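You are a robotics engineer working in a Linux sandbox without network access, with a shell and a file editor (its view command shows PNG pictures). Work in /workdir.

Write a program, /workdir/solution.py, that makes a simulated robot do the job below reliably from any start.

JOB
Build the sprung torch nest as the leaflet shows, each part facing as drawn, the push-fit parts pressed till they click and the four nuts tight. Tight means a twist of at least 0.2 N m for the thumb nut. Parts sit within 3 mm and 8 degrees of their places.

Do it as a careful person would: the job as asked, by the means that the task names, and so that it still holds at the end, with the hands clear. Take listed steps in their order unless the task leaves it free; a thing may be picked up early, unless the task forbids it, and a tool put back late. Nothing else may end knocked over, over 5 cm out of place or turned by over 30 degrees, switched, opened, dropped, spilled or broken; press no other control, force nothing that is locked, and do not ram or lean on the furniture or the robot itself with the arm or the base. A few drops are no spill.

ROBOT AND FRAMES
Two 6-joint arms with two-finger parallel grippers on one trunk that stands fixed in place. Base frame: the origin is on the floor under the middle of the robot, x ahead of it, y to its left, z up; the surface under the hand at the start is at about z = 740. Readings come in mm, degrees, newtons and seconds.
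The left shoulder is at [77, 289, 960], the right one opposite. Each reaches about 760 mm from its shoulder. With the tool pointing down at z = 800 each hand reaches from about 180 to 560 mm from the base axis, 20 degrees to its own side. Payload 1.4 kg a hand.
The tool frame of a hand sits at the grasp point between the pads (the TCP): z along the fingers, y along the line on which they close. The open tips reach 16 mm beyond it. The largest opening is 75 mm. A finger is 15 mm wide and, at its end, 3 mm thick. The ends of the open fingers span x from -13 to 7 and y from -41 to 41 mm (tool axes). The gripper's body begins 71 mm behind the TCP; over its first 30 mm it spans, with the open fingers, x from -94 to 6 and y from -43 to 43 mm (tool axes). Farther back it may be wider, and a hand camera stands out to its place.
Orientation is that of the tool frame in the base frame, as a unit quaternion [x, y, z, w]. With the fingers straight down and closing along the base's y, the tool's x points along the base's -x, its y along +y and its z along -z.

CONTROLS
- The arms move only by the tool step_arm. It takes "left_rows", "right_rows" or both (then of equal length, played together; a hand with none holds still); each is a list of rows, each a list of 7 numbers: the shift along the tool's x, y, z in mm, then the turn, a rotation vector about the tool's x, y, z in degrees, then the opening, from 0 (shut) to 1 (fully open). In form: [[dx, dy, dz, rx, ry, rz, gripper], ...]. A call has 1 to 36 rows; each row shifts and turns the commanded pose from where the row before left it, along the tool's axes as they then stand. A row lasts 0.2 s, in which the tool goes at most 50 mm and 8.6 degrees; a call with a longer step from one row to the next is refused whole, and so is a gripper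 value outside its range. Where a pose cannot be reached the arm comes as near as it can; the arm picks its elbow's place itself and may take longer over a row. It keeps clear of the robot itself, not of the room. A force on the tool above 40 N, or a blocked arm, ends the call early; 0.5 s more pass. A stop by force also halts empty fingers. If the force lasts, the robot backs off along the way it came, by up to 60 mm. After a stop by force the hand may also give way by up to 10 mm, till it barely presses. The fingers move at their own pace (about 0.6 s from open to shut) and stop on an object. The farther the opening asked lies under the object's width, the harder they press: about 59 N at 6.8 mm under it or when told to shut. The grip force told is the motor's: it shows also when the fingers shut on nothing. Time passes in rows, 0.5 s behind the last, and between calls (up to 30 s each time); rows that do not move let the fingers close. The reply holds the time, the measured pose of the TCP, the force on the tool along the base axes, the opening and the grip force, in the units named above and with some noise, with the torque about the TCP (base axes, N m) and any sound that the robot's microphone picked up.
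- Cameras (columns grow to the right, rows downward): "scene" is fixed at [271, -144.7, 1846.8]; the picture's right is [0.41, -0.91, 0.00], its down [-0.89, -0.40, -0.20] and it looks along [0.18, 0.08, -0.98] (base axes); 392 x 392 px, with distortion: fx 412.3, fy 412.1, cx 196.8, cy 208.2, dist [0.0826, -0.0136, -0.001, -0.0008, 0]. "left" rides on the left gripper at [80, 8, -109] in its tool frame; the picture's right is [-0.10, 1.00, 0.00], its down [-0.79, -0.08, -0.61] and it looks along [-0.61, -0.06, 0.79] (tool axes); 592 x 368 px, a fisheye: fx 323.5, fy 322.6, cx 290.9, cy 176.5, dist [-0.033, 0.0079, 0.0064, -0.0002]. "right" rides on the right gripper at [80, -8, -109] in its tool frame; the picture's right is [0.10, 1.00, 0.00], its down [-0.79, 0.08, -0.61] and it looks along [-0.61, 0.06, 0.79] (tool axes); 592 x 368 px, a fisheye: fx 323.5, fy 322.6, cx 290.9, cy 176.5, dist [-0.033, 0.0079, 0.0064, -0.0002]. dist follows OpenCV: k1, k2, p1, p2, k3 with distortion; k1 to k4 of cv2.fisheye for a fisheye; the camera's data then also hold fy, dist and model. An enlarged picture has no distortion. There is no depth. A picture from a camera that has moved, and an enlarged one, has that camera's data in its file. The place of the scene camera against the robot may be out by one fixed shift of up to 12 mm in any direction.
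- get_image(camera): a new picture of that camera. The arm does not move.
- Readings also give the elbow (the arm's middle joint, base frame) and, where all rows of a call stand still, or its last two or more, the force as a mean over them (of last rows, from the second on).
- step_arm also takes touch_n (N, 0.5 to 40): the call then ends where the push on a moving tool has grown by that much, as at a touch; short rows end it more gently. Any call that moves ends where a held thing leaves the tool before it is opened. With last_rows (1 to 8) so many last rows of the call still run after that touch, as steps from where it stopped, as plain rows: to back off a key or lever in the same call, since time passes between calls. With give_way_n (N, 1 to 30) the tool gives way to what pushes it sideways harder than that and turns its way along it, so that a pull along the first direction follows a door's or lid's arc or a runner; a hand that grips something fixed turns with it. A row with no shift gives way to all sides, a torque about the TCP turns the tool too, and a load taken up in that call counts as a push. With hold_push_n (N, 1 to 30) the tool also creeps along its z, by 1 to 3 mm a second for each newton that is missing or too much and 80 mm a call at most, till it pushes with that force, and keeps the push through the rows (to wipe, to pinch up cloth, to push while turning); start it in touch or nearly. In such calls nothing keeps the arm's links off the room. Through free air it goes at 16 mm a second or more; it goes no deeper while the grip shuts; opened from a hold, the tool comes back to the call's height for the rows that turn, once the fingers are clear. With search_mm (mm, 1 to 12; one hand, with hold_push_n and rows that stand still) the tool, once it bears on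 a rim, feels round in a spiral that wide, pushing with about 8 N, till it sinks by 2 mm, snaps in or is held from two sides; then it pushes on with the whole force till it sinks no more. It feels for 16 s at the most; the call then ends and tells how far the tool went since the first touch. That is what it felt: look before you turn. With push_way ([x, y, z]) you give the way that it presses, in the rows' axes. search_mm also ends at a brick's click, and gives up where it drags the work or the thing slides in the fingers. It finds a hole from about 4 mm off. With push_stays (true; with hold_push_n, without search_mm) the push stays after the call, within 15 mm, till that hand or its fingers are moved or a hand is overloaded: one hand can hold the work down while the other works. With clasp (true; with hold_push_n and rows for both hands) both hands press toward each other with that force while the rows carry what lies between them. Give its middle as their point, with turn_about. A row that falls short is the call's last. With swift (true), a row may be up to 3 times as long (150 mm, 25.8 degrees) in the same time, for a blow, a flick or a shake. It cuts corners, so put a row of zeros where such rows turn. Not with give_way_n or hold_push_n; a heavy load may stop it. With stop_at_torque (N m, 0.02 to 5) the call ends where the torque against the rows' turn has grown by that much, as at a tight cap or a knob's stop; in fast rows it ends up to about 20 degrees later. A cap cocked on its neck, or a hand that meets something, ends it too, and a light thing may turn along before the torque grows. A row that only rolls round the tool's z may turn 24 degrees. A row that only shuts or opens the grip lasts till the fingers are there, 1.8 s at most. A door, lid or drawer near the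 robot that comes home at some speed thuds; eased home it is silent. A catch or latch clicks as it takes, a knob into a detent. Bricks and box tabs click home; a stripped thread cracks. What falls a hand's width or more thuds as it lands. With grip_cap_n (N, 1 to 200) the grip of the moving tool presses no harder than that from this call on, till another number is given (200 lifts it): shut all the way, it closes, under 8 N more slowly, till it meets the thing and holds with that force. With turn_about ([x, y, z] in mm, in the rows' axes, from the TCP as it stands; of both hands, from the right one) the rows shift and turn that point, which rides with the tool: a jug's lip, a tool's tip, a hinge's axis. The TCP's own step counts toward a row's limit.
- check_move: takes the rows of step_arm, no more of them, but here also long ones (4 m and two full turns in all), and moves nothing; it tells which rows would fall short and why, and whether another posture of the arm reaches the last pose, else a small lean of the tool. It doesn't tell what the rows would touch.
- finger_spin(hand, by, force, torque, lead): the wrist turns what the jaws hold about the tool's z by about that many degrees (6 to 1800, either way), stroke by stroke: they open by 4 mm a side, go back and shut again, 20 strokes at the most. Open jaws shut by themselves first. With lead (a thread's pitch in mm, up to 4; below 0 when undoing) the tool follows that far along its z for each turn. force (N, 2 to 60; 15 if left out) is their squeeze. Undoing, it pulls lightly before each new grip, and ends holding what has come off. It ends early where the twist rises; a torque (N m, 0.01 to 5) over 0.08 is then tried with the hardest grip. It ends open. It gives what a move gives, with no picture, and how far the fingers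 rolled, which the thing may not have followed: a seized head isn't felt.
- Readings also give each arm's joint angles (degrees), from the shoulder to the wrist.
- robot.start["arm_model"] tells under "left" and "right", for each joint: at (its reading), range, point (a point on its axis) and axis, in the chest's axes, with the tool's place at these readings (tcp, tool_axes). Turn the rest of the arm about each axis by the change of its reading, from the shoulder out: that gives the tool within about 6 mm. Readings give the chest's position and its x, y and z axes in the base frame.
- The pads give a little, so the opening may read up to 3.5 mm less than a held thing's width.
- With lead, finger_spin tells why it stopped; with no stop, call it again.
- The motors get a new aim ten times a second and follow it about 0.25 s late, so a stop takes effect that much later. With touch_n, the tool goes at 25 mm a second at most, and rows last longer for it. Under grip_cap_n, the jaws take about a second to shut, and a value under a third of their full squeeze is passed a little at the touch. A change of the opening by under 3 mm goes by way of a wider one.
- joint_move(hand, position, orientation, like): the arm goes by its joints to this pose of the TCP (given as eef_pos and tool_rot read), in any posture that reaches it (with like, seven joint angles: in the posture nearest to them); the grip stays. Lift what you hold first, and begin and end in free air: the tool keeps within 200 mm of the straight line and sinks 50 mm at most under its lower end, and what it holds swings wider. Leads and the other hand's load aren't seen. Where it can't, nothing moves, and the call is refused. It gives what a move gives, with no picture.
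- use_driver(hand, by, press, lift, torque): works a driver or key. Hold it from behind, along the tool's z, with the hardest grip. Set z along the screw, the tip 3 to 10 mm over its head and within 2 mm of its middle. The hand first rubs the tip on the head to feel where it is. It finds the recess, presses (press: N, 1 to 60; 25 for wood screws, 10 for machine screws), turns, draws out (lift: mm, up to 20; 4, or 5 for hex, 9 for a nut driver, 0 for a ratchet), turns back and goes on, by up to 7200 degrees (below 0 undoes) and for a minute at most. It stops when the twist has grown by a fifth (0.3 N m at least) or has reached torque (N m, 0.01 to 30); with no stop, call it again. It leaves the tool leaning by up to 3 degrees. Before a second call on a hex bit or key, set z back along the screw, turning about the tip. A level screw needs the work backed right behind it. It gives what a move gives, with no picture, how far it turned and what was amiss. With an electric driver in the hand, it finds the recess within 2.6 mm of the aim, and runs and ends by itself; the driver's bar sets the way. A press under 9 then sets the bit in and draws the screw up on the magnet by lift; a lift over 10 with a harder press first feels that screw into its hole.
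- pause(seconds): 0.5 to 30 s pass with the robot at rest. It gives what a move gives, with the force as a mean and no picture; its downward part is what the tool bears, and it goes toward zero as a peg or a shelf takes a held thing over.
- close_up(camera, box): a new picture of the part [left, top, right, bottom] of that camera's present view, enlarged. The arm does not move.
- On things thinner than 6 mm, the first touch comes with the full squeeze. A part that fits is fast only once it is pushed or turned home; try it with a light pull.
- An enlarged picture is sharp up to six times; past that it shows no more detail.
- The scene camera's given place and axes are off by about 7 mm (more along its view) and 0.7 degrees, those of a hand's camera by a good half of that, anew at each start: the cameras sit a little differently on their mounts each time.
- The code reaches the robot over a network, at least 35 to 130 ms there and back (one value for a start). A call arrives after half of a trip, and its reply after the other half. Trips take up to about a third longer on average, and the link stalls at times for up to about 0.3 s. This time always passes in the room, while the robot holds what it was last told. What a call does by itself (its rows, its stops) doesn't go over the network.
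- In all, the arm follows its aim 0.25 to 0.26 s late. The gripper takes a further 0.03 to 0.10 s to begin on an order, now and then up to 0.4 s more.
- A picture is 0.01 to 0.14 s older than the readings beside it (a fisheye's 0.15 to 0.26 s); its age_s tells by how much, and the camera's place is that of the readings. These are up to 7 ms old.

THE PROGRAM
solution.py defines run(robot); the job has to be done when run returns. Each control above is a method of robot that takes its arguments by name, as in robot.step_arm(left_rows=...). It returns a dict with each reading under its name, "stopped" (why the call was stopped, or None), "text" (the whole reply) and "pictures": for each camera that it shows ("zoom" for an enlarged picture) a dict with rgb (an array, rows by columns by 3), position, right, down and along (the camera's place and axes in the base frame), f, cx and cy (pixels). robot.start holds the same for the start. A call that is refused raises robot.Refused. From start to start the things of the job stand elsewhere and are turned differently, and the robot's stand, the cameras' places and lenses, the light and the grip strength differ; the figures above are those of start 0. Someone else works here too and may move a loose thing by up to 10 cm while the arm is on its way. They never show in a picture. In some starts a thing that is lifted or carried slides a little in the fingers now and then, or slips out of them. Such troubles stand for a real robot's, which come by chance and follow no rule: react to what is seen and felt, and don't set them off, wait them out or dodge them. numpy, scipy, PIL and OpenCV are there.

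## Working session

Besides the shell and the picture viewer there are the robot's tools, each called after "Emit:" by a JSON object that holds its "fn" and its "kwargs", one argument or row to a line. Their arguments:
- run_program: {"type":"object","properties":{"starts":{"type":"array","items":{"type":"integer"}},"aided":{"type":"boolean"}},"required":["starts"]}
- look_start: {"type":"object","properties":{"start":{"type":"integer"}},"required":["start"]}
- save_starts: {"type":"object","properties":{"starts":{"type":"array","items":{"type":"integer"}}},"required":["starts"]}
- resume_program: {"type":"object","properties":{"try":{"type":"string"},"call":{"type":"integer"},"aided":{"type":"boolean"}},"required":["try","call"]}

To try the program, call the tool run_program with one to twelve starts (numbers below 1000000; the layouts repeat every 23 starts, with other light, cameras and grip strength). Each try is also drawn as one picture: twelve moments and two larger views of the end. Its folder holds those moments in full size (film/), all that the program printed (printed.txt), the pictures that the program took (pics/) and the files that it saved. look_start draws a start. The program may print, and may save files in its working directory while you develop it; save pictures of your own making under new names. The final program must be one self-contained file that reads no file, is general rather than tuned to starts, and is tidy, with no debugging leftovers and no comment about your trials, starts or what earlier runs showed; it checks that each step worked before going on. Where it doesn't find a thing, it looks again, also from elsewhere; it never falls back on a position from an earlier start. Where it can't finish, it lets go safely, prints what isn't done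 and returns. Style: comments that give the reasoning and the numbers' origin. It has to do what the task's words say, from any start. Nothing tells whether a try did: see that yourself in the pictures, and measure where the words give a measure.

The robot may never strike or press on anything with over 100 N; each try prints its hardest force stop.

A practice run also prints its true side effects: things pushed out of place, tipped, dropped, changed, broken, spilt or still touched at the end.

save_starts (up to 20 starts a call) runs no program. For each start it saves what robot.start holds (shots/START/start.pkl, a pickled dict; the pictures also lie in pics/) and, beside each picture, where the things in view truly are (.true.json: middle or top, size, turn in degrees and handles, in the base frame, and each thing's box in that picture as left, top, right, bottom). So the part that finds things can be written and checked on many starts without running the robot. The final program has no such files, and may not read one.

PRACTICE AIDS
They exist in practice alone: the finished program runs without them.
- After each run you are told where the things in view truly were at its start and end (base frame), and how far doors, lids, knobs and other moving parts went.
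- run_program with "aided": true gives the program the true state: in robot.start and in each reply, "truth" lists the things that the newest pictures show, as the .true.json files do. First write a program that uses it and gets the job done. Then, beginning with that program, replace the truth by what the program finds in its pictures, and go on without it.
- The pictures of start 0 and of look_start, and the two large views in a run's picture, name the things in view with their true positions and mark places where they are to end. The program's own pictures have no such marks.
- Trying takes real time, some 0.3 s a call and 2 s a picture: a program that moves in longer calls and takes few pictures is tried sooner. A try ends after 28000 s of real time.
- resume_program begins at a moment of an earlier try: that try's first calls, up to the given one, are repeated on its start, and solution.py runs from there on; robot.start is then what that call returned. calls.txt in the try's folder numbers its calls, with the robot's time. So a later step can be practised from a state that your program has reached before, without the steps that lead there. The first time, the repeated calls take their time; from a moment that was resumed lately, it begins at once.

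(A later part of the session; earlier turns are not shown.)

```bash
cd /workdir/dev; cat t46.py t40.py harness.py; python3 t46.py 057_start63 left 95 148; ls ../runs/057_start63/ | head -50
```

```text
import re,sys
run,side,a,b=sys.argv[1],sys.argv[2],int(sys.argv[3]),int(sys.argv[4])
t=open('/workdir/runs/%s/texts.txt'%run).read()
print('==',run)
for blk in t.split('\n#'):
    blk=blk.lstrip('#'); n=int(blk.split()[0]); head=blk.split('\n')[0]
    if a<=n<=b:
        g=lambda k:(re.search(side+'_'+k+r': (.*)',blk) or [0,''])[1]
        print(head[:40].ljust(40),re.search(r'time: (\S+)',blk)[1] if 'time:' in blk else '',g('eef_pos'),g('joint angles'),'F',g('wrist_force'),g('moment'),g('elbow'))
from harness import *
def ld(run,which='survey'):
    return load(sorted(glob.glob('/workdir/runs/%s/ck_*%s.pkl'%(run,which)))[0],None)
if __name__=='__main__':
    job=ld('052_start65'); a=job.arms[1]; print(a.links.foot,a.links.lengths,a.links.tcp)
    rs=np.arange(600,860,1.0)
    for z in (12,25,59,87,100,125):
        out=[]
        for t in (40,50,56,60,65,70,80,90):
            R=attitude(0,t); Ts=np.array([pose(np.r_[a.links.foot[0]+r,a.links.foot[1],TABLE+z]-R@PINCH,R) for r in rs])
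            ok=Links.room(a.links.solve(Ts))>2; out.append(rs[ok].max() if ok.any() else 0)
        print(z,out)
    for run in sorted(glob.glob('/workdir/runs/052_*')+glob.glob('/workdir/runs/042_*')):
        run=run.split('/')[-1]; job=ld(run); b=job.bench
        far=sorted(((round(float(b.outreach(t.T[:3,3]))),t.kind.name,t) for t in b.things),key=lambda x:-x[0])[:3]
        print(run,[(r,n,round(float(b.hardship(t)),1)) for r,n,t in far],'tube',b.loose(TUBE)[0].T[:2,3], 'shift',job.belief.x[9:12],job.belief.x[33:36])
from core import *
import core,time,io,traceback
class Spy:
    def __init__(s,robot,n=0): s.r=robot; s.start=robot.start; s.n=n; s.last=robot.start; s.f=open('texts.txt','w',buffering=1)
    def __getattr__(s,k):
        def call(**a):
            if time.time()-core.STATE['t0']>core.STATE.get('wall',4500): raise TimeoutError('wall guard')
            s.n+=1; r=getattr(s.r,k)(**a); s.last=r; core.STATE['t']=r.get('time',core.STATE['t']); core.STATE['n']=s.n
            s.f.write('#%d %s %s\n%s\n'%(s.n,k,{x:(len(v) if x.endswith('rows') else v) for x,v in a.items()},r['text'])); return r
        return call
GLOB={id(k):('k',i) for i,k in enumerate(LEAFLET)}; GLOB.update({id(k.shape):('s',i) for i,k in enumerate(LEAFLET)}); GLOB[id(BASE)]=('b',0)
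def save(job,name):
    class P(pickle.Pickler):
        def persistent_id(s,o): return ('r',0) if isinstance(o,Spy) else GLOB.get(id(o))
    with open('ck_%04d_%s.pkl'%(job.robot.n,name.replace(' ','_')),'wb') as f: P(f).dump(job)
def load(path,robot):
    class U(pickle.Unpickler):
        def persistent_load(s,p): return robot if p[0]=='r' else BASE if p[0]=='b' else LEAFLET[p[1]] if p[0]=='k' else LEAFLET[p[1]].shape
    job=U(open(path,'rb')).load(); job.bench.__dict__.setdefault('shunned',[]); job.bench.__dict__.setdefault('haul',None); job.__dict__.setdefault('heading_for',None); return job
def begin(robot,resume=None):
    sys.stdout=open('out.txt','w',buffering=1); core.STATE['show']=True
    if resume:
        f=glob.glob('/workdir/runs/%s/ck_%04d_*.pkl'%resume)[0]; job=load(f,Spy(robot,resume[1])); fresh=Job.__new__(Job)
        b=job.bench; job.__dict__.setdefault('last_seen',None)
        if 'members' not in b.__dict__:
            b.nest,b.members=BASE,[]
            for t in b.things: t.home=t.clicked=False; t.lead=0; t.staged=0
            for t in b.things:
                if t.fitted and (t.kind is not NUT or t.tight):
                    if t.kind is NUT: t.T[2,3]=NUT_HOME
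                    b.settle(t)
        return job
    return Job(Spy(robot))
def todo(job):
    for kind in LEAFLET:
        for seat in kind.seats:
            t=job.bench.seated(kind,seat)
            if t is None or not t.home: yield kind,seat
def truth(job,*names):
    r=job.robot.get_image(camera='scene')
    return [(t['name'],t['centre'],t['yaw'],t.get('tilt')) for t in r.get('truth',[]) if any(n in t['name'] for n in names)]
== 057_start63
95 step_arm {'right_rows': 1}            194.7 [298.0, 269.0, 989.4] [8.6, -7.3, 0.0, 108.4, 68.3, 92.9, 4.7] F [0.2, -0.1, 0.9] [0.03, 0.04, 0.01] [46.5, 299.2, 1223.1]
96 step_arm {'right_rows': 32}           201.8 [298.0, 269.0, 989.4] [8.6, -7.3, 0.0, 108.4, 68.3, 92.9, 4.7] F [-0.3, 0.4, 0.7] [-0.02, 0.01, -0.01] [46.5, 299.2, 1223.1]
97 close_up {'camera': 'right', 'box': [    F   
98 step_arm {'right_rows': 17}           209.2 [298.0, 269.0, 989.4] [8.6, -7.3, 0.0, 108.4, 68.3, 92.9, 4.7] F [0.5, 0.6, 0.3] [-0.02, 0.0, 0.02] [46.5, 299.2, 1223.1]
99 step_arm {'left_rows': 21}            214.1 [513.6, 228.1, 795.4] [13.5, 48.7, 0.0, 77.6, 52.1, 116.9, 89.7] F [-4.9, 1.3, 0.6] [-0.02, -0.05, 0.02] [269.8, 246.2, 1132.7]
100 close_up {'camera': 'left', 'box': [    F   
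101 step_arm {'left_rows': 5}            216.0 [516.1, 233.1, 786.0] [12.8, 49.5, 0.0, 78.5, 50.0, 116.7, 90.1] F [-2.9, 0.8, -0.1] [0.01, -0.03, -0.01] [274.7, 251.4, 1133.4]
102 step_arm {'left_rows': 9}            218.4 [515.2, 241.8, 770.8] [11.7, 50.9, 0.0, 79.7, 47.5, 116.7, 89.1] F [-0.8, -0.4, 0.5] [0.02, 0.01, -0.01] [277.3, 256.2, 1126.9]
103 pause {'seconds': 0.5}               219.5 [515.2, 241.7, 770.8] [11.7, 50.9, 0.0, 79.7, 47.5, 116.7, 89.1] F [-1.9, 1.1, 0.0] [-0.02, 0.0, 0.01] [277.3, 256.2, 1126.9]
104 close_up {'camera': 'left', 'box': [    F   
105 step_arm {'left_rows': 1}            220.8 [516.0, 241.2, 771.6] [11.8, 50.9, 0.0, 79.4, 47.7, 116.7, 89.1] F [-3.9, 1.3, -0.5] [0.0, -0.02, 0.02] [277.3, 256.2, 1126.9]
106 step_arm {'left_rows': 36}           228.7 [316.0, 73.9, 831.4] [39.1, 16.3, 0.0, 121.2, 27.0, 73.8, -49.9] F [3.2, -2.4, -0.6] [0.09, -0.01, 0.09] [132.1, 241.6, 1213.2]
107 step_arm {'left_rows': 9}            231.2 [301.1, 63.8, 783.4] [41.2, 21.4, 0.0, 128.7, 13.9, 70.6, -60.1] F [-1.3, 2.1, -0.7] [0.01, -0.02, 0.02] [149.3, 221.8, 1205.9]
108 close_up {'camera': 'left', 'box': [    F   
109 step_arm {'left_rows': 6}            233.2 [296.9, 66.0, 770.4] [41.5, 23.4, 0.0, 129.6, 11.7, 71.0, -59.9] F [0.0, 2.2, 12.3] [0.1, 0.13, -0.01] [152.0, 216.8, 1202.0]
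110 step_arm {'left_rows': 1}            234.1 [297.5, 65.9, 771.7] [41.4, 23.1, 0.0, 129.6, 11.9, 70.9, -59.9] F [-1.4, 1.2, 2.0] [0.03, -0.04, -0.02] [154.9, 217.5, 1201.5]
111 step_arm {'left_rows': 1}            235.4 [297.8, 66.0, 771.7] [41.4, 23.2, 0.0, 129.6, 11.8, 70.9, -59.9] F [-1.0, 1.3, 0.9] [0.02, 0.01, -0.01] [154.9, 217.5, 1201.5]
112 step_arm {'left_rows': 25}           241.1 [299.4, 266.4, 991.4] [9.0, -7.3, 0.0, 107.9, 68.3, 92.9, 5.0] F [1.2, 0.4, 1.5] [-0.03, 0.02, -0.06] [48.2, 305.2, 1221.6]
113 step_arm {'right_rows': 21}          245.9 [299.3, 266.5, 991.3] [9.0, -7.3, 0.0, 107.9, 68.3, 92.9, 5.0] F [0.3, -0.1, 1.2] [0.01, 0.03, -0.05] [48.2, 305.2, 1221.6]
114 close_up {'camera': 'right', 'box':     F   
115 step_arm {'right_rows': 5}           248.0 [299.3, 266.5, 991.3] [9.0, -7.3, 0.0, 108.0, 68.3, 92.9, 5.0] F [0.8, 0.3, 0.9] [-0.02, 0.01, -0.02] [48.2, 305.2, 1221.6]
116 step_arm {'right_rows': 8}           250.2 [299.3, 266.6, 991.2] [9.0, -7.3, 0.0, 108.0, 68.3, 92.9, 5.0] F [0.1, -0.2, 1.3] [-0.03, 0.04, 0.0] [48.2, 305.2, 1221.6]
117 pause {'seconds': 0.5}               251.3 [299.3, 266.6, 991.2] [9.0, -7.3, 0.0, 108.0, 68.3, 92.9, 5.0] F [0.3, -0.2, 0.7] [0.01, 0.02, -0.01] [48.2, 305.2, 1221.6]
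118 close_up {'camera': 'right', 'box':     F   
119 step_arm {'right_rows': 1}           252.6 [299.3, 266.6, 991.2] [9.0, -7.3, 0.0, 108.0, 68.3, 92.9, 5.0] F [-0.2, -0.7, 0.9] [0.01, 0.0, -0.06] [48.2, 305.2, 1221.6]
120 step_arm {'right_rows': 30}          259.5 [299.2, 266.6, 991.1] [9.0, -7.3, 0.0, 108.0, 68.3, 92.9, 5.0] F [0.7, -0.6, 0.3] [-0.01, 0.04, -0.03] [48.2, 305.2, 1221.6]
121 pause {'seconds': 0.5}               260.6 [299.2, 266.6, 991.1] [9.0, -7.3, 0.0, 108.0, 68.3, 92.9, 5.0] F [0.1, 0.0, 0.8] [0.01, 0.03, -0.04] [48.2, 305.2, 1221.6]
122 get_image {'camera': 'right'}           F   
123 close_up {'camera': 'right', 'box':     F   
124 step_arm {'right_rows': 36}          269.8 [299.1, 266.6, 991.0] [9.0, -7.3, 0.0, 108.0, 68.3, 92.9, 5.0] F [0.5, -0.3, 0.9] [0.0, 0.03, -0.04] [48.2, 305.2, 1221.6]
125 step_arm {'right_rows': 5}           271.4 [299.1, 266.6, 990.9] [9.0, -7.3, 0.0, 108.0, 68.3, 92.9, 5.0] F [0.4, 0.0, 0.8] [0.04, 0.03, 0.0] [48.2, 305.2, 1221.6]
126 step_arm {'right_rows': 1}           272.2 [299.1, 266.6, 990.9] [9.0, -7.3, 0.0, 108.0, 68.3, 92.9, 5.0] F [-0.7, -0.8, 0.4] [-0.02, 0.06, 0.02] [48.2, 305.2, 1221.6]
127 step_arm {'right_rows': 1}           273.2 [299.1, 266.6, 990.9] [9.0, -7.3, 0.0, 108.0, 68.3, 92.9, 5.0] F [-0.6, 0.9, 0.6] [0.0, 0.06, 0.02] [48.2, 305.2, 1221.6]
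128 step_arm {'right_rows': 6}           275.1 [299.1, 266.6, 990.9] [9.0, -7.3, 0.0, 108.0, 68.2, 92.9, 5.0] F [-0.1, -0.4, 1.0] [0.01, 0.0, -0.01] [48.2, 305.2, 1221.6]
129 step_arm {'right_rows': 19}          279.8 [299.1, 266.6, 990.9] [9.0, -7.3, 0.0, 108.0, 68.2, 92.9, 5.0] F [0.2, 0.1, 0.4] [-0.01, 0.05, -0.01] [48.2, 305.2, 1221.6]
130 step_arm {'left_rows': 21}           284.7 [368.4, 86.9, 800.1] [32.4, 17.4, 0.0, 140.2, -18.9, 80.4, -17.4] F [-0.3, 0.1, -0.1] [0.06, 0.0, -0.01] [146.3, 248.2, 1214.0]
131 close_up {'camera': 'left', 'box': [    F   
132 step_arm {'left_rows': 5}            286.5 [370.0, 84.9, 785.0] [32.5, 21.1, 0.0, 140.4, -22.9, 80.3, -17.4] F [1.0, -0.3, -1.9] [0.0, -0.02, 0.03] [156.4, 236.3, 1206.7]
133 step_arm {'left_rows': 8}            288.7 [374.8, 79.0, 772.5] [32.8, 25.0, 0.0, 139.0, -25.5, 80.3, -17.3] F [-0.5, 0.5, -1.1] [0.02, -0.04, 0.01] [169.3, 229.9, 1200.6]
134 pause {'seconds': 0.5}               289.8 [374.9, 78.9, 772.5] [32.8, 25.0, 0.0, 139.0, -25.5, 80.3, -17.3] F [-0.5, 0.3, -0.5] [0.0, -0.04, 0.02] [169.3, 229.9, 1200.6]
135 close_up {'camera': 'left', 'box': [    F   
136 step_arm {'left_rows': 1}            291.1 [374.8, 78.6, 772.5] [32.8, 25.0, 0.0, 139.0, -25.5, 80.3, -17.2] F [-1.0, 0.9, 0.2] [0.02, 0.03, -0.02] [169.3, 229.9, 1200.6]
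137 step_arm {'left_rows': 34}           298.7 [628.5, -10.5, 808.1] [27.1, 71.5, 0.0, 38.4, 28.9, 79.1, -18.6] F [7.0, -3.0, -1.3] [-0.07, -0.06, -0.01] [300.8, 178.0, 1044.3]
138 pause {'seconds': 0.5}               299.8 [628.4, -10.8, 808.0] [27.1, 71.5, 0.0, 38.4, 28.9, 79.1, -18.6] F [6.7, -4.4, -1.9] [-0.06, -0.02, -0.01] [300.8, 178.0, 1044.3]
139 get_image {'camera': 'left'}            F   
140 close_up {'camera': 'left', 'box': [    F   
141 step_arm {'left_rows': 36}           308.9 [631.2, -14.7, 805.6] [27.1, 72.1, 0.0, 38.5, 27.2, 78.1, -18.5] F [3.1, -1.5, 2.8] [0.03, -0.01, 0.05] [302.3, 178.7, 1040.3]
142 step_arm {'left_rows': 6}            310.9 [628.7, -12.6, 791.8] [27.2, 72.7, 0.0, 40.0, 25.8, 79.1, -18.6] F [-5.1, 2.1, 3.4] [0.13, -0.02, 0.08] [302.0, 176.2, 1037.2]
143 step_arm {'left_rows': 1}            311.7 [628.9, -13.4, 793.3] [27.3, 72.3, 0.0, 40.7, 25.3, 79.2, -18.6] F [-10.5, 5.0, -0.3] [0.05, -0.12, -0.02] [303.7, 177.6, 1041.5]
144 step_arm {'left_rows': 1}            312.7 [629.6, -13.8, 793.1] [27.3, 72.4, 0.0, 40.6, 25.0, 79.1, -18.6] F [7.1, -3.4, -1.0] [0.01, 0.01, -0.01] [303.7, 177.6, 1041.5]
145 step_arm {'left_rows': 5}            314.3 [629.3, -14.2, 807.1] [27.3, 71.0, 0.0, 40.3, 26.6, 79.1, -18.6] F [4.6, -1.6, -0.7] [0.03, -0.01, 0.02] [301.8, 175.7, 1043.1]
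146 step_arm {'left_rows': 28}           321.8 [324.3, 226.6, 797.0] [17.3, 13.3, 0.0, 134.7, 18.7, 91.3, -6.3] F [2.5, -1.8, -0.2] [0.0, 0.0, 0.02] [136.8, 275.7, 1216.4]
147 close_up {'camera': 'left', 'box': [    F   
148 step_arm {'left_rows': 1}            323.0 [324.4, 226.8, 797.1] [17.3, 13.3, 0.0, 134.7, 18.7, 91.3, -6.3] F [3.5, -1.0, -2.1] [0.04, 0.03, 0.01] [136.8, 275.7, 1216.4]
calls.txt
ck_0022_survey.pkl
ck_0128_limit_switch.pkl
ck_0145_stop_buffer.pkl
dbg
film
film.png
out.txt
pics
printed.txt
solution.py
texts.txt
```

```bash
cd /workdir/dev; cat ../src/40_kin.py | sed -n 95,168p; sed -n 1,110p ../src/50_arm.py; cat data.py; sed -n 330,520p ../src/80_work.py
```

```text
    def loosen(self, mm, degrees):
        """The base may have been pushed by about so much."""
        self.P[48:, 48:] += np.diag([mm, mm, math.radians(degrees)]) ** 2

    def fade(self, arm, angle):
        """The remainder is forgotten as the joints travel; 0.6 rad is about a hand's width of travel.
        Even the least move stirs the play in the gears."""
        i = np.arange(18, 24) + arm.first
        keep = 0.85 * math.exp(-angle / 0.6)
        self.x[i] *= keep
        self.P[i] *= keep
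        self.P[:, i] *= keep
        self.P[i, i] += (1 - keep ** 2) * self.SPREAD[self.REST] ** 2

    def learn(self, predict, fit, gate=40.0):
        """Takes in a fit whose pose predict(x) should give. False if it is too unlikely."""
        x = self.x.copy()
        noise = np.linalg.inv(fit.info + np.eye(6) * 1e-4) + np.diag([0.1] * 3 + [5e-4] * 3) ** 2
        for _ in range(3):
            r = six(inv(fit.T) @ predict(x))
            H = np.stack([(six(inv(fit.T) @ predict(x + 1e-5 * e)) - r) / 1e-5 for e in np.eye(51)], 1)
            miss = -r - H @ (self.x - x)
            S = H @ self.P @ H.T + noise
            K = np.linalg.solve(S, H @ self.P).T
            x = self.x + K @ miss
            if np.abs(r[:3]).max() < 3:
                break
        self.surprise = float(miss @ np.linalg.solve(S, miss))
        if self.surprise > gate:
            return False
        self.x, self.P = x, self.P - K @ S @ K.T
        return True


class Limb:
    """An arm's geometry with the errors that the belief holds for it."""

    def __init__(self, side, start, belief):
        self.side, self.belief, self.first = side, belief, 0 if side == "left" else 24
        self.links = Links(start["arm_model"][side], np.array(start["chest position"]))
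        self.seat = inv(self.read_pose(start)) @ View(start["pictures"][side]).given
        self.q = self.links.solve(self.read_pose(start))

    def read_pose(self, reply):
        return pose(reply[self.side + "_eef_pos"], Rotation.from_quat(reply[self.side + "_tool_rot"]).as_matrix())

    def errors(self, x=None):
        return (self.belief.x if x is None else x)[self.first:self.first + 24]

    @staticmethod
    def slant(q, e):
        """Joint errors at q: the offsets, and sag by how level the link behind each joint lies."""
        d = np.broadcast_to(e[Belief.OFFSET], q.shape).copy()
        d[..., 1:4] += e[Belief.SAG] * np.sin(np.cumsum(q[..., 1:4], -1))
        return d

    def tool(self, q=None, x=None):
        """The tool's true pose at these joint readings."""
        q, e = self.q if q is None else q, self.errors(x)
        return shifted(self.links.chain(q + self.slant(q, e))[0], e[Belief.SHIFT]) @ nudge(e[Belief.REST])

    def mount(self, x=None):
        return self.seat @ nudge(self.errors(x)[Belief.SEAT])

    def camera(self, x=None):
        return self.tool(x=x) @ self.mount(x)

    def joints(self, T):
        """The joint readings that put the tool truly at T (an array of poses)."""
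        e = self.errors()
        T = T @ inv(nudge(e[Belief.REST]))
        T[..., :3, 3] -= e[Belief.SHIFT]
        q = self.links.solve(T)
        return q - self.slant(q - self.slant(q, e), e)
# ---------------------------------------------------------------- driving a soft arm

class Trouble(Exception):
    """A step did not work out; the message says what was seen or felt."""


class Missing(Trouble):
    """A thing is not where it was seen."""


class Stopped(Trouble):
    """The robot ended a move early."""


def blend(A, B, s):
    """The pose at the share s of the straight way from A to B."""
    return pose(A[:3, 3] + s * (B[:3, 3] - A[:3, 3]), A[:3, :3] @ turn(s * unturn(inv(A) @ B)))


class Arm(Limb):
    """Each joint is a spring behind dry friction: it trails its command by a fixed angle in the
    way that it last moved, and bends under load. The commands make up for both."""
    DRAG = np.radians([0.25, 0.8, 0.5, 0.35, 0.3, 0.25])    # command less reading in slow free moves
    LEAST = np.radians([0.025, 0.03, 0.04, 0.06, 0.08, 0.15])   # turns that shift the tool by 0.25 mm
    JITTER = np.r_[[0.55] * 3, np.radians([0.1] * 3)]        # scatter of where a call ends
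    STIFF = np.array([80e3, 80e3, 80e3, 10e3, 10e3, 10e3])  # N mm a radian, from pressing on the bench
    FINE = [1, 3, 4]                                        # shoulder and wrist; the elbow moves in jerks of 4 mm
    FULL = 75.0                                             # the largest opening

    def __init__(self, robot, side, belief):
        super().__init__(side, robot.start, belief)
        self.robot, self.reply = robot, robot.start
        self.aim, self.way = self.q.copy(), np.zeros(6)
        self.trail = np.r_[np.zeros(6), self.DRAG]          # each joint's bias and drag, as learnt so far
        self.doubt = np.diag(np.r_[np.radians([0.15] * 6), 0.3 * self.DRAG] ** 2)
        self.opening = self.width = min(self.FULL, robot.start[side + "_gripper_width"])
        self.bend = np.zeros(6)                             # the part of the command that bears a load
        self.weight, self.burden = 0.0, np.zeros(3)         # of a heavy part, in N, and its place in the tool's frame
        self.clicked = False

    def sag(self, q):
        """How far the part in the hand bends each joint."""
        if not self.weight:
            return np.zeros(6)
        T, J = self.links.chain(q)
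        return J.T @ np.r_[UP, np.cross(T[:3, :3] @ self.burden, UP)] * self.weight / self.STIFF

    def take(self, reply):
        q = self.links.solve(self.read_pose(reply))
        self.belief.fade(self, norm(q - self.q))
        self.reply, self.q, self.width = reply, q, reply[self.side + "_gripper_width"]

    def listen(self, reply):
        """A push fit snaps as it goes home, and pops if it comes out again."""
        for line in reply["text"].splitlines():
            if line.startswith("heard:"):
                log('  ' + line)  #D
                self.clicked = ("snap" in line or "click" in line or self.clicked) and not line.endswith("pop")
        return reply

    def send(self, aims, openings, **options):
        """Plays joint commands, one a row; a step beyond a row's 50 mm or 8.6 degrees is split."""
        rows, ends = [], []
        A = self.links.chain(self.aim)[0]
        for aim, opening in zip(aims, openings):
            start, step = ends[-1] if ends else self.aim, six(inv(A) @ self.links.chain(aim)[0])
            parts = math.ceil(max(norm(step[:3]) / 46, math.degrees(norm(step[3:])) / 8, 1e-9))
            for k in range(1, parts + 1):
                ends.append(start + (aim - start) * k / parts)
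                B = self.links.chain(ends[-1])[0]
                step, A = six(inv(A) @ B), B
                rows.append([*step[:3].tolist(), *np.degrees(step[3:]).tolist(), min(1.0, float(opening) / self.FULL)])
        for i in range(0, len(rows), 36):
            reply = self.robot.step_arm(**{self.side + "_rows": rows[i:i + 36]}, **options)
            self.aim, self.opening = ends[i:i + 36][-1], rows[i:i + 36][-1][6] * self.FULL
            self.take(reply)
            self.listen(reply)
            if reply["stopped"]:
                self.aim, self.bend = self.q.copy(), np.zeros(6)
                raise Stopped(reply["stopped"])
            if "out of reach" in reply["text"]:
                # The command stays where the arm got to, which only the reading tells.
                self.aim, self.bend = self.q + self.trail[:6] + self.way * self.trail[6:], np.zeros(6)
                raise Trouble(f"the {self.side} arm fell short")

    def commands(self, path, force=(0, 0, 0), torque=(0, 0, 0), start=None):
        """Commands that lead the joints along a path, while the tool comes to exert a force and torque."""
        aims, last, aim = [], (self.q if start is None else start).copy(), self.aim - self.bend
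        bend, before = self.links.chain(path[-1])[1].T @ np.r_[force, torque] / self.STIFF, self.bend - self.sag(last)
        for k, q in enumerate(path, 1):
            goes = np.abs(q - last) > self.LEAST
            self.way = np.where(goes, np.sign(q - last), self.way)
            aim = np.where(goes, q + self.trail[:6] + self.way * self.trail[6:], aim)
            last = np.where(goes, q, last)
            aims.append(aim + self.sag(q) + before + (bend - before) * k / len(path))
        self.bend = bend + self.sag(path[-1])
        return aims

    def follow(self, path, opening=None, **load):
        """Moves through joint readings, one a row, while pressing on something."""
        aims = self.commands(path, **load)
        self.send(aims, [self.opening if opening is None else opening] * len(aims))

    def glide(self, path, opening=None, wait=0):
        """The same in free air, where the joints' trailing is learnt anew. They are left in the middle
        of their friction, so that none of them lets go later. The opening changes after wait rows."""
        before, aims = self.q, self.commands(path)
        aims += [aims[-1], aims[-1], np.where(self.way, path[-1] + self.trail[:6] + self.bend, aims[-1])]
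        self.send(aims, [self.opening if opening is None or k < wait else opening for k in range(len(aims))])
        self.learn_trail(aims[-2] - self.bend, before, np.vstack([before, path])[-5:][0])
from core import *
import json
def pictures(run):
    d='/workdir/runs/%s/'%run
    calls=[l.split() for l in open(d+'texts.txt') if l.startswith('#')]
    ns=[int(c[0][1:]) for c in calls if c[1] in('get_image','close_up')]
    fs=[f for f in sorted(glob.glob(d+'pics/*.png'),key=lambda f:int(os.path.basename(f).split('_')[0])) if not os.path.basename(f).startswith('000')]
    assert len(ns)==len(fs),(len(ns),len(fs))
    return dict(zip(ns,fs))
def view(f):
    p=json.load(open(f[:-4]+'.json')); p['rgb']=cv2.imread(f)[:,:,::-1]; return View(p)
KIND={k.name:k for k in LEAFLET}
def sights(run):
    P=pictures(run); out=[]
    for f in sorted(glob.glob('/workdir/runs/%s/dbg/*_sight.pkl'%run)):
        n=int(os.path.basename(f)[:4]); s=pickle.load(open(f,'rb')); h=f.replace('_sight','_hand')
        h=pickle.load(open(h,'rb')) if os.path.exists(h) else None
        out.append(dict(run=run,n=n,whole=view(P[n-1]),zoom=view(P[n]),B=s['T'],hand=h,s=s))
    return out
def cover_of(d,held=True):
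    h=d['hand']; return [(gripper_shape(h['width']),inv(h['mount']))]+([(KIND[h['kind']].shape,h['T'])] if held else [])
        grip = self.eyes.in_hand(arm, thing, self.grip)
        self.grip = self.grip if grip is None else grip
        arm.follow(arm.line(shifted(end @ inv(self.grip), -UP * 4), 3), force=-(3 + arm.weight) * UP)
        T = arm.tool() @ self.grip
        log('  put down', mmdeg(inv(end) @ T))  #D
        self.release(pose((*T[:2, 3], TABLE), yaw=yaw_of(T)))

    def fit(self, leg, seat):
        arm, thing, kind, fitting = leg.arm, self.held, self.held.kind, Fitting(self, leg)
        fitting.enter()
        if kind is PLATE:
            fitting.lower_plate()
        else:
            fitting.lower()
        if kind.clicks:
            fitting.click()
        elif kind is BUSH:
            fitting.wriggle()
            fitting.press((7, 12))
        log('  SEATED', kind.name, mmdeg(fitting.offset()), ['snap'] * arm.clicked)  #D
        self.release(seat.copy(), fitted=True)
        arm.glide(arm.line(shifted(arm.tool(), UP * 14), 7), arm.opening + 8 * (kind is not PLATE))
        thing.clicked = arm.clicked
        if kind is not NUT:
            self.check(thing, arm)

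    def behold(self, thing, arm=None):
        """How far a fitted part is from its place, as this hand sees it from where it is, or else as seen from above."""
        off = self.eyes.examine(arm, thing) if arm else None
        for arm, T in self.bench.viewpoints(self.bench.where(thing)[:3, 3])[:3] if off is None else []:
            self.go(arm, T, arm.FULL)
            if (off := self.eyes.examine(arm, thing)) is not None:
                break
        if off is None:
            raise self.missing(thing)
        return off

    def check(self, thing, arm=None):
        """Makes sure that a part which has been let go is home. If not, it counts as loose again."""
        kind = thing.kind
        if not thing.clicked:
            off = self.behold(thing, arm)
            # A push fit that looks home without a click is taken out and pressed in once more.
            if off[2, 3] > 3 or kind.clicks and not thing.retaken:
                thing.T, thing.fitted, thing.retaken = self.bench.where(thing) @ pose(off[:3, 3]), False, True
                raise Trouble(f"the {kind.name} stands {off[2, 3]:.1f} mm above its seat" + kind.clicks * " and has not clicked")
        if kind is TUBE:                # its boss doesn't set its facing, as the sockets do for the boxes
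            seen = Thing(kind, self.bench.where(thing))
            turned = yaw_of(inv(self.belief.base()) @ seen.T) if self.eyes.inspect(seen) else 0
            log('  turned', turned)  #D
            if abs(turned) > 6:
                thing.T, thing.fitted, thing.looked_at = seen.T, False, True
                raise Trouble(f"the tube's slot is {turned:.0f} degrees off the front")
        self.bench.settle(thing)

    def screw(self, nut):
        """Runs a nut down and tightens it. Few posts are in reach of an upright hand, so the wrist's own
        spin won't do: the leaning hand swings round the post instead."""
        _, arm, tilt, headings = self.bench.plan_strokes(nut)
        if arm is None:
            raise Trouble("no hand has room to turn the thumb nut")
        opening, span, firm = NUT.widths[0] + 2 * self.bench.PLAY_TURN, headings[0] - headings[-1], 0

        def tools():
            return np.array([self.bench.where(nut) @ grasp(3.5, h, tilt) for h in headings])

        def twist():
            lever = (arm.tool() - self.bench.where(nut))[:3, 3] / 1000
            return arm.reply[arm.side + "_moment"][2] + np.cross(lever, arm.reply[arm.side + "_wrist_force"])[2]

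        def measure():
            off = self.eyes.examine(arm, nut)
            if off is not None:                 # a picture errs by up to 1.7 mm, so the count of turns keeps a say
                nut.T[2, 3] += 0.6 * off[2, 3]

        log('strokes', arm.side, tilt, headings[0], headings[-1])  #D
        self.go(arm, shifted(tools()[0], UP * 16), opening)
        for stroke in range(int(4500 / span)):          # six turns bring it down
            if stroke % 4 == 0:
                measure()
                arm.glide(arm.line(tools()[0], 3))
            for _ in range(3):
                if arm.miss(tools()[0]) > 5:
                    log('  trim', mmdeg(inv(tools()[0]) @ arm.tool()))  #D
                    arm.trim(tools()[0], apply(arm.tool(), PINCH))
            try:
                arm.grasp(NUT.name, NUT.widths[0])
            except Missing as missed:
                arm.set_opening(opening)
                self.behold(nut, arm)
                raise Trouble(missed) from None
            # Within a turn of the bush, the twist is read every 15 degrees.
            path, most, near = arm.joints(tools()), 0.0, nut.T[2, 3] < NUT_HOME + 1.5
            for part in np.array_split(path[1:], len(path) // 2 if near else 1):
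                arm.follow(part, force=-2 * UP)
                most = max(most, twist())
                log('  twist %.2f' % twist(), stroke, round(nut.T[2, 3], 1), arm.width, arm.reply[arm.side + '_wrist_force'], arm.reply[arm.side + '_moment'])  #D
                if most > self.TIGHT:
                    break
            arm.ease()
            arm.set_opening(opening)
            nut.T[2, 3] = max(NUT_HOME, nut.T[2, 3] - PITCH * span / 360)
            firm = firm + 1 if most > self.FIRM else 0
            if most > self.TIGHT or firm == 3:
                break
            back = arm.joints(tools())[-2::-1]          # slowed at its end, or the arm overshoots
            arm.glide(np.vstack([back[:-1], back[-1] + np.outer([0.45, 0.12, 0], back[-2] - back[-1])]))
        else:
            raise Trouble("the thumb nut does not come tight")
        arm.glide(arm.line(shifted(arm.tool(), UP * 16), 8))
        measure()
        if nut.T[2, 3] > NUT_HOME + 1.8:
            raise Trouble("the thumb nut is stiff before it meets its bush")
        nut.T[2, 3] = NUT_HOME
        self.bench.settle(nut)

    def carry(self, thing, seat):
        leg = self.approach(thing, seat)
        if leg is None:
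            self.rake(thing)
            return
        self.pick(thing, leg)
        if leg.last:
            self.fit(leg, seat)
        else:
            thing.staged += seat is not None
            self.put_down(leg.end)

    def done(self, kind, seat):
        thing = self.bench.seated(kind, seat)
        return thing is not None and thing.home

    def install(self, kind, seat):
        """Fits one part, in as many carries as it takes. After any trouble it is taken anew."""
        troubles, self.bench.shunned = 0, []
        for _ in range(30):
            try:
                if thing := self.bench.seated(kind, seat):
                    (self.screw if kind is NUT else self.check)(thing)
                elif (way := self.bench.haul_way()) is not None:
                    self.carry(path[0], None) if (path := self.bench.in_path(way)) else self.haul(way)
                elif mover := self.bench.in_the_way():
                    self.carry(mover, None)
                else:
                    self.carry(self.bench.easiest(kind, seat), seat)
            except Trouble as trouble:
                print(f"Trouble with the {kind.name}: {trouble}")
                if STATE.get('strict'): raise  #D
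                troubles += 1
                if not self.slipped():
                    self.bench.shunned.append((self.busy, self.heading_for))
                self.recover(search=isinstance(trouble, Missing))
            if self.done(kind, seat):
                return
            if troubles == 10 or self.held:
                break
        raise Trouble(f"many tries did not fit the {kind.name}")

    def slipped(self):
        return self.held is not None and self.busy.width < 0.6 * np.nanmin(self.held.kind.widths)

    def clear_hand(self):
        """Empties the busy hand without dropping anything, and lifts it. True if it had lost its part."""
        arm, thing = self.busy, self.held
        arm.ease()
        lost = self.slipped()
        if lost:
            thing.T = arm.tool() @ self.grip
            self.missing(thing)
            self.held, arm.weight = None, 0.0
        elif thing:
            self.put_down(self.bench.refuge(arm, thing, self.grip))
        elif arm.opening == 0:
            arm.set_opening(arm.width + 1.5 + 2 * self.bench.PLAY_RELEASE)
        self.go(arm, parking(arm.side))
        return lost

    def recover(self, search):
        for _ in range(3):
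            try:
                if self.clear_hand() or search:
                    search = True
                    self.eyes.survey_again(self.last_seen)
                    self.last_seen = None
                return
            except Trouble as trouble:
                print(f"Trouble while clearing up: {trouble}")

    def left_to_do(self):
        return [kind.name for kind in LEAFLET for seat in kind.seats if not self.done(kind, seat)]
```

```bash
cd /workdir; sed -n 264,322p src/70_see.py; cat solution.py; ls runs/057_start66/pics | head -80; ls runs/057_start66; grep -n "plate\|nest" runs/057_start66/out.txt | cut -c1-220 | head -40
```

```text
        log('first fits', [f.share for _, f in starts])  #D
        if min(fit.share for _, fit in starts) < 0.6:           # the plate matches the base's edges by 0.45
            return False
        self.belief.put_base(starts[0][0].camera() @ starts[0][1].T, Belief.LOOSE)
        for first, fit in starts:
            if abs(wrap(yaw_of(first.camera() @ fit.T) - yaw_of(self.belief.base()))) > 90:
                fit = first.search(BASE, first.camera() @ fit.T @ pose(yaw=180), 4, best=1)
            own, before = [s for s in shots if s.arm is first.arm], (self.belief.x.copy(), self.belief.P.copy())
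            # A middling match may have stuck to the wrong edges. If better ones contradict it, the best of them leads instead.
            first, rival = max(self.learn_from(first, fit, own), key=lambda pair: pair[1].share, default=(first, fit))
            if rival.share > fit.share:
                self.belief.x, self.belief.P = before
                self.learn_from(first, rival, own)
        return True

    def learn_from(self, first, fit, shots):
        """Takes in one fit of the base, then those of the other pictures. Gives the ones that don't agree."""
        rejected = []
        self.learn_base(first, fit)
        for shot in sorted((s for s in shots if s is not first), key=lambda s: -s.shows(BASE, self.belief.base())):
            self.belief.fade(shot.arm, math.inf)
            if shot.shows(BASE, self.belief.base()) > 0.6:
                fit = shot.search(BASE, self.belief.base(), 25)
                if fit.share > 0.55 and not self.learn_base(shot, fit):
                    rejected.append((shot, fit))
                log('  base', shot.arm.side, round(fit.share, 2), round(self.belief.surprise))  #D
        self.belief.fade(first.arm, math.inf)
        return rejected

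    def find_front(self, shots):
        """The front is the long side with the white label in its middle."""
        scores = []
        for B in (self.belief.base(), self.belief.base() @ pose(yaw=180)):
            ratios = []
            for shot in shots:
                eye = apply(inv(B), shot.camera()[:3, 3]) - [0, -52, 8]
                values, shown = shot.read(apply(B, [(x, -52, z) for x in np.linspace(-80, 80, 41) for z in (5, 8, 11)]), shot.view.tint[..., 0].copy())
                if -eye[1] > 0.25 * norm(eye) and shown.mean() > 0.9:
                    values = values.reshape(41, 3).max(1)
                    ratios.append(np.median(values[15:26]) / np.median(np.r_[values[:8], values[-8:]]))
            scores.append(max(ratios) if ratios else 1.4)       # a side not seen may well be the one
        log('front', scores)  #D
        if scores[1] > scores[0]:
            self.belief.x[50] += math.pi

    def find_plate(self, chart):
        """Looks for it on the bench and then, as it may have slipped out of the fingers there, on the nest."""
        B, fits = self.belief.base(), []
        for T in chart.slabs(3):
            if norm((T - B)[:3, 3]) > 80:
                for shot in sorted(chart.shots, key=lambda s: -s.shows(PLATE.shape, T) / norm(s.camera()[:3, 3] - T[:3, 3]) ** 0.5)[:2]:
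                    fits += [(shot, shot.search(PLATE.shape, T @ pose(yaw=a), 12, best=1)) for a in (0, 180)]
        shot, fit = max(fits, key=lambda f: f[1].share, default=(None, Fit(None)))
        if fit.share < 0.45:
            for shot, x, y, z, yaw in itertools.product(chart.shots[:2], (-60, 0, 60), (-60, 0, 60), (45, POST_TOP), (-14, 0, 14)):
                fits.append((shot, shot.search(PLATE.shape, B @ pose((x, y, z), yaw=yaw), 45, best=1)))
            fits = [(shot, tip_plate(shot.view, fit, [shot.fingers])) for shot, fit in sorted(fits, key=lambda f: -f[1].share)[:12]]
            shot, fit = max(fits, key=lambda f: f[1].share)
            log('plate on nest', np.array([f.share for _, f in fits]))  #D
import sys; sys.path.insert(0,'/workdir/dev')
from harness import *
class Done(Exception): pass
def run(robot):
    s=int(os.getcwd().split('start')[1]); core.STATE['wall']=480
    job=begin(robot)
    try:
        job.eyes.survey(); save(job,'survey')
        if s in (63,107):
            for kind in (SWITCH,BUFFER):
                for seat in kind.seats: job.install(kind,seat); save(job,kind.name)
        else:
            away={56:0,57:25,58:50,66:80,68:115}[s]; job.bench.sorted_out=True
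            glide=Arm.glide; st=dict(dropped=False)
            def g(arm,path,*a,**k):
                if job.held and job.held.kind is PLATE and not st['dropped'] and len(path)>12:
                    d=[norm((arm.tool(q)@job.grip-job.belief.base())[:2,3]) for q in path]
                    if d[-1]<10:
                        n=len(d) if away==0 else 1+int(np.argmin(np.abs(np.array(d)-away)))
                        glide(arm,path[:n]); arm.set_opening(42); arm.set_opening(0); st['dropped']=True
                        log('dropped',d[n-1],truth(job,'plate','base')); raise Stopped('test')
                return glide(arm,path,*a,**k)
            Arm.glide=g
            Bench.in_the_way=lambda self:None
            look=Fitting.look
            def l(self,*a):
                look(self,*a); raise Done()
            Fitting.look=l
            job.install(PLATE,PLATE.seats[0])
    except Done: log('DONE')
    except Exception: traceback.print_exc(file=sys.stdout)
    log('END')
000_left.json
000_left.png
000_right.json
000_right.png
000_scene.json
000_scene.png
004_left.json
004_left.png
006_left.json
006_left.png
009_left.json
009_left.png
011_left.json
011_left.png
014_left.json
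014_left.png
018_right.json
018_right.png
020_right.json
020_right.png
023_right.json
023_right.png
025_right.json
025_right.png
028_right.json
028_right.png
032_left.json
032_left.png
037_left.json
037_left.png
046_scene.json
046_scene.png
051_left.json
051_left.png
055_right.json
055_right.png
059_left.json
059_left.png
062_left.json
062_left.png
064_left.json
064_left.png
067_left.json
067_left.png
069_left.json
069_left.png
072_left.json
072_left.png
075_right.json
075_right.png
078_right.json
078_right.png
080_right.json
080_right.png
083_right.json
083_right.png
085_right.json
085_right.png
088_right.json
088_right.png
093_right.json
093_right.png
096_left.json
096_left.png
100_right.json
100_right.png
104_left.json
104_left.png
106_left.json
106_left.png
108_left.json
108_left.png
111_left.json
111_left.png
113_left.json
113_left.png
116_right.json
116_right.png
119_right.json
119_right.png
calls.txt
ck_0022_survey.pkl
dbg
film
film.png
out.txt
pics
printed.txt
solution.py
texts.txt
18:[22 36s r49 c10] stock [('plate', array([637.17, 208.99])), ('tube', array([ 456., -244.])), ('ring', array([ 372., -232.])), ('sensor', array([ 328., -356.])), ('limit switch', array([424., -72.])), ('stop buffer', a
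19:[22 36s r49 c10] leg plate left last (631,209) h0 t35 q[-11  58  57  25  -8  -6] (529,-59) h-0 t35 q[-42  63  34  49 -24 -33]
20:[25 52s r58 c10] locate plate [0.71 0.71 0.33 0.34 0.29] [ 2.19  0.3  -1.22] z -1.2 yaw -89 lean 0.3
21:[29 57s r62 c11] in hand plate 0.7 [-0.6  0.2 -0.1 -0.1  0.1  0. ]
24:[36 68s r70 c11] dropped 86.53360817448811 [('nest base', [550.0, -55.0, 779.0], -90.0, 0), ('nest plate', [618.0, 25.0, 764.0], -93.0, 15)]
25:Trouble with the plate: test
26:[67 130s r115 c12] nest 0.78 [ 2.4  0.8 -0.8 -0.1 -0.1 -0. ]
27:[67 130s r131 c24] plate on nest [0.95 0.82 0.76 0.64 0.57 0.88 0.61 0.44 0.41 0.48 0.38 0.39]
37:[67 130s r141 c28] stock [('plate', array([601.97, -55.83])), ('tube', array([ 460., -244.])), ('ring', array([ 372., -232.])), ('sensor', array([ 328., -356.])), ('limit switch', array([432., -60.])), ('stop buffer',
38:[67 130s r141 c28] leg plate right last (596,-60) h12 t36 q[24 55 44 42  1 13] (531,-61) h-0 t30 q[29 50 59 42 14 27]
39:[69 150s r152 c29] locate plate [0.18 0.17 0.13 0.18 0.17] [14.98 -1.09 -3.47] z 78.8 yaw -77 lean 13.6
40:Trouble with the plate: the plate is not where it should be
41:[101 213s r198 c30] nest 0.77 [ 0.3 -0.5 -1.4 -0.2 -0.2 -0.1]
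42:[101 213s r213 c43] plate on nest [0.85 0.67 0.6  0.56 0.7  0.57 0.51 0.4  0.38 0.37 0.5  0.58]
52:[101 213s r217 c47] stock [('plate', array([621.15, -25.54])), ('tube', array([ 460., -244.])), ('ring', array([ 372., -232.])), ('sensor', array([ 328., -356.])), ('limit switch', array([428., -80.])), ('stop buffer'
53:[101 213s r217 c48] leg plate right last (613,-30) h-11 t40 q[28 59 32 48 15 39] (529,-62) h-0 t35 q[30 46 67 33 17 26]
54:[103 234s r228 c48] locate plate [0.17 0.21 0.21 0.18 0.18] [-12.85 -14.33 -12.09] z 100.0 yaw -106 lean 11.5
55:Trouble with the plate: the plate is not where it should be
56:[133 293s r277 c49] nest 0.79 [ 0.4 -0.6 -1.4 -0.3 -0.2  0.1]
57:[133 293s r291 c63] plate on nest [0.73 0.45 0.41 0.42 0.39 0.55 0.5  0.35 0.35 0.33 0.45 0.53]
67:[133 293s r295 c67] stock [('plate', array([610.02,  22.7 ])), ('tube', array([ 460., -244.])), ('ring', array([ 372., -232.])), ('sensor', array([ 328., -356.])), ('limit switch', array([432., -60.])), ('stop buffer'
68:[133 293s r295 c67] leg plate right last (596,15) h16 t56 q[31 50 63  9  7 16] (530,-62) h-0 t30 q[29 50 59 42 14 27]
69:[135 315s r307 c68] locate plate [0.22 0.2  0.21 0.22 0.2 ] [  4.54 -16.15   4.21] z 98.1 yaw -73 lean 23.1
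70:Trouble with the plate: the plate is not where it should be
71:[166 377s r350 c69] nest 0.79 [-0.4 -0.4 -1.4 -0.4 -0.2 -0. ]
72:[166 377s r363 c82] plate on nest [0.48 0.54 0.39 0.4  0.61 0.57 0.7  0.8  0.38 0.37 0.68 0.37]
82:[166 377s r366 c86] stock [('plate', array([602.78,  -2.42])), ('tube', array([ 460., -244.])), ('ring', array([ 372., -232.])), ('sensor', array([ 328., -356.])), ('limit switch', array([432., -60.])), ('stop buffer'
83:Trouble with the plate: no hand can bring the plate to its place
84:Trouble with the plate: no hand can bring the plate to its place
85:Trouble with the plate: no hand can bring the plate to its place
86:Trouble with the plate: no hand can bring the plate to its place
87:Trouble with the plate: no hand can bring the plate to its place
88:Trouble with the plate: no hand can bring the plate to its place
95:core.Trouble: many tries did not fit the plate
```

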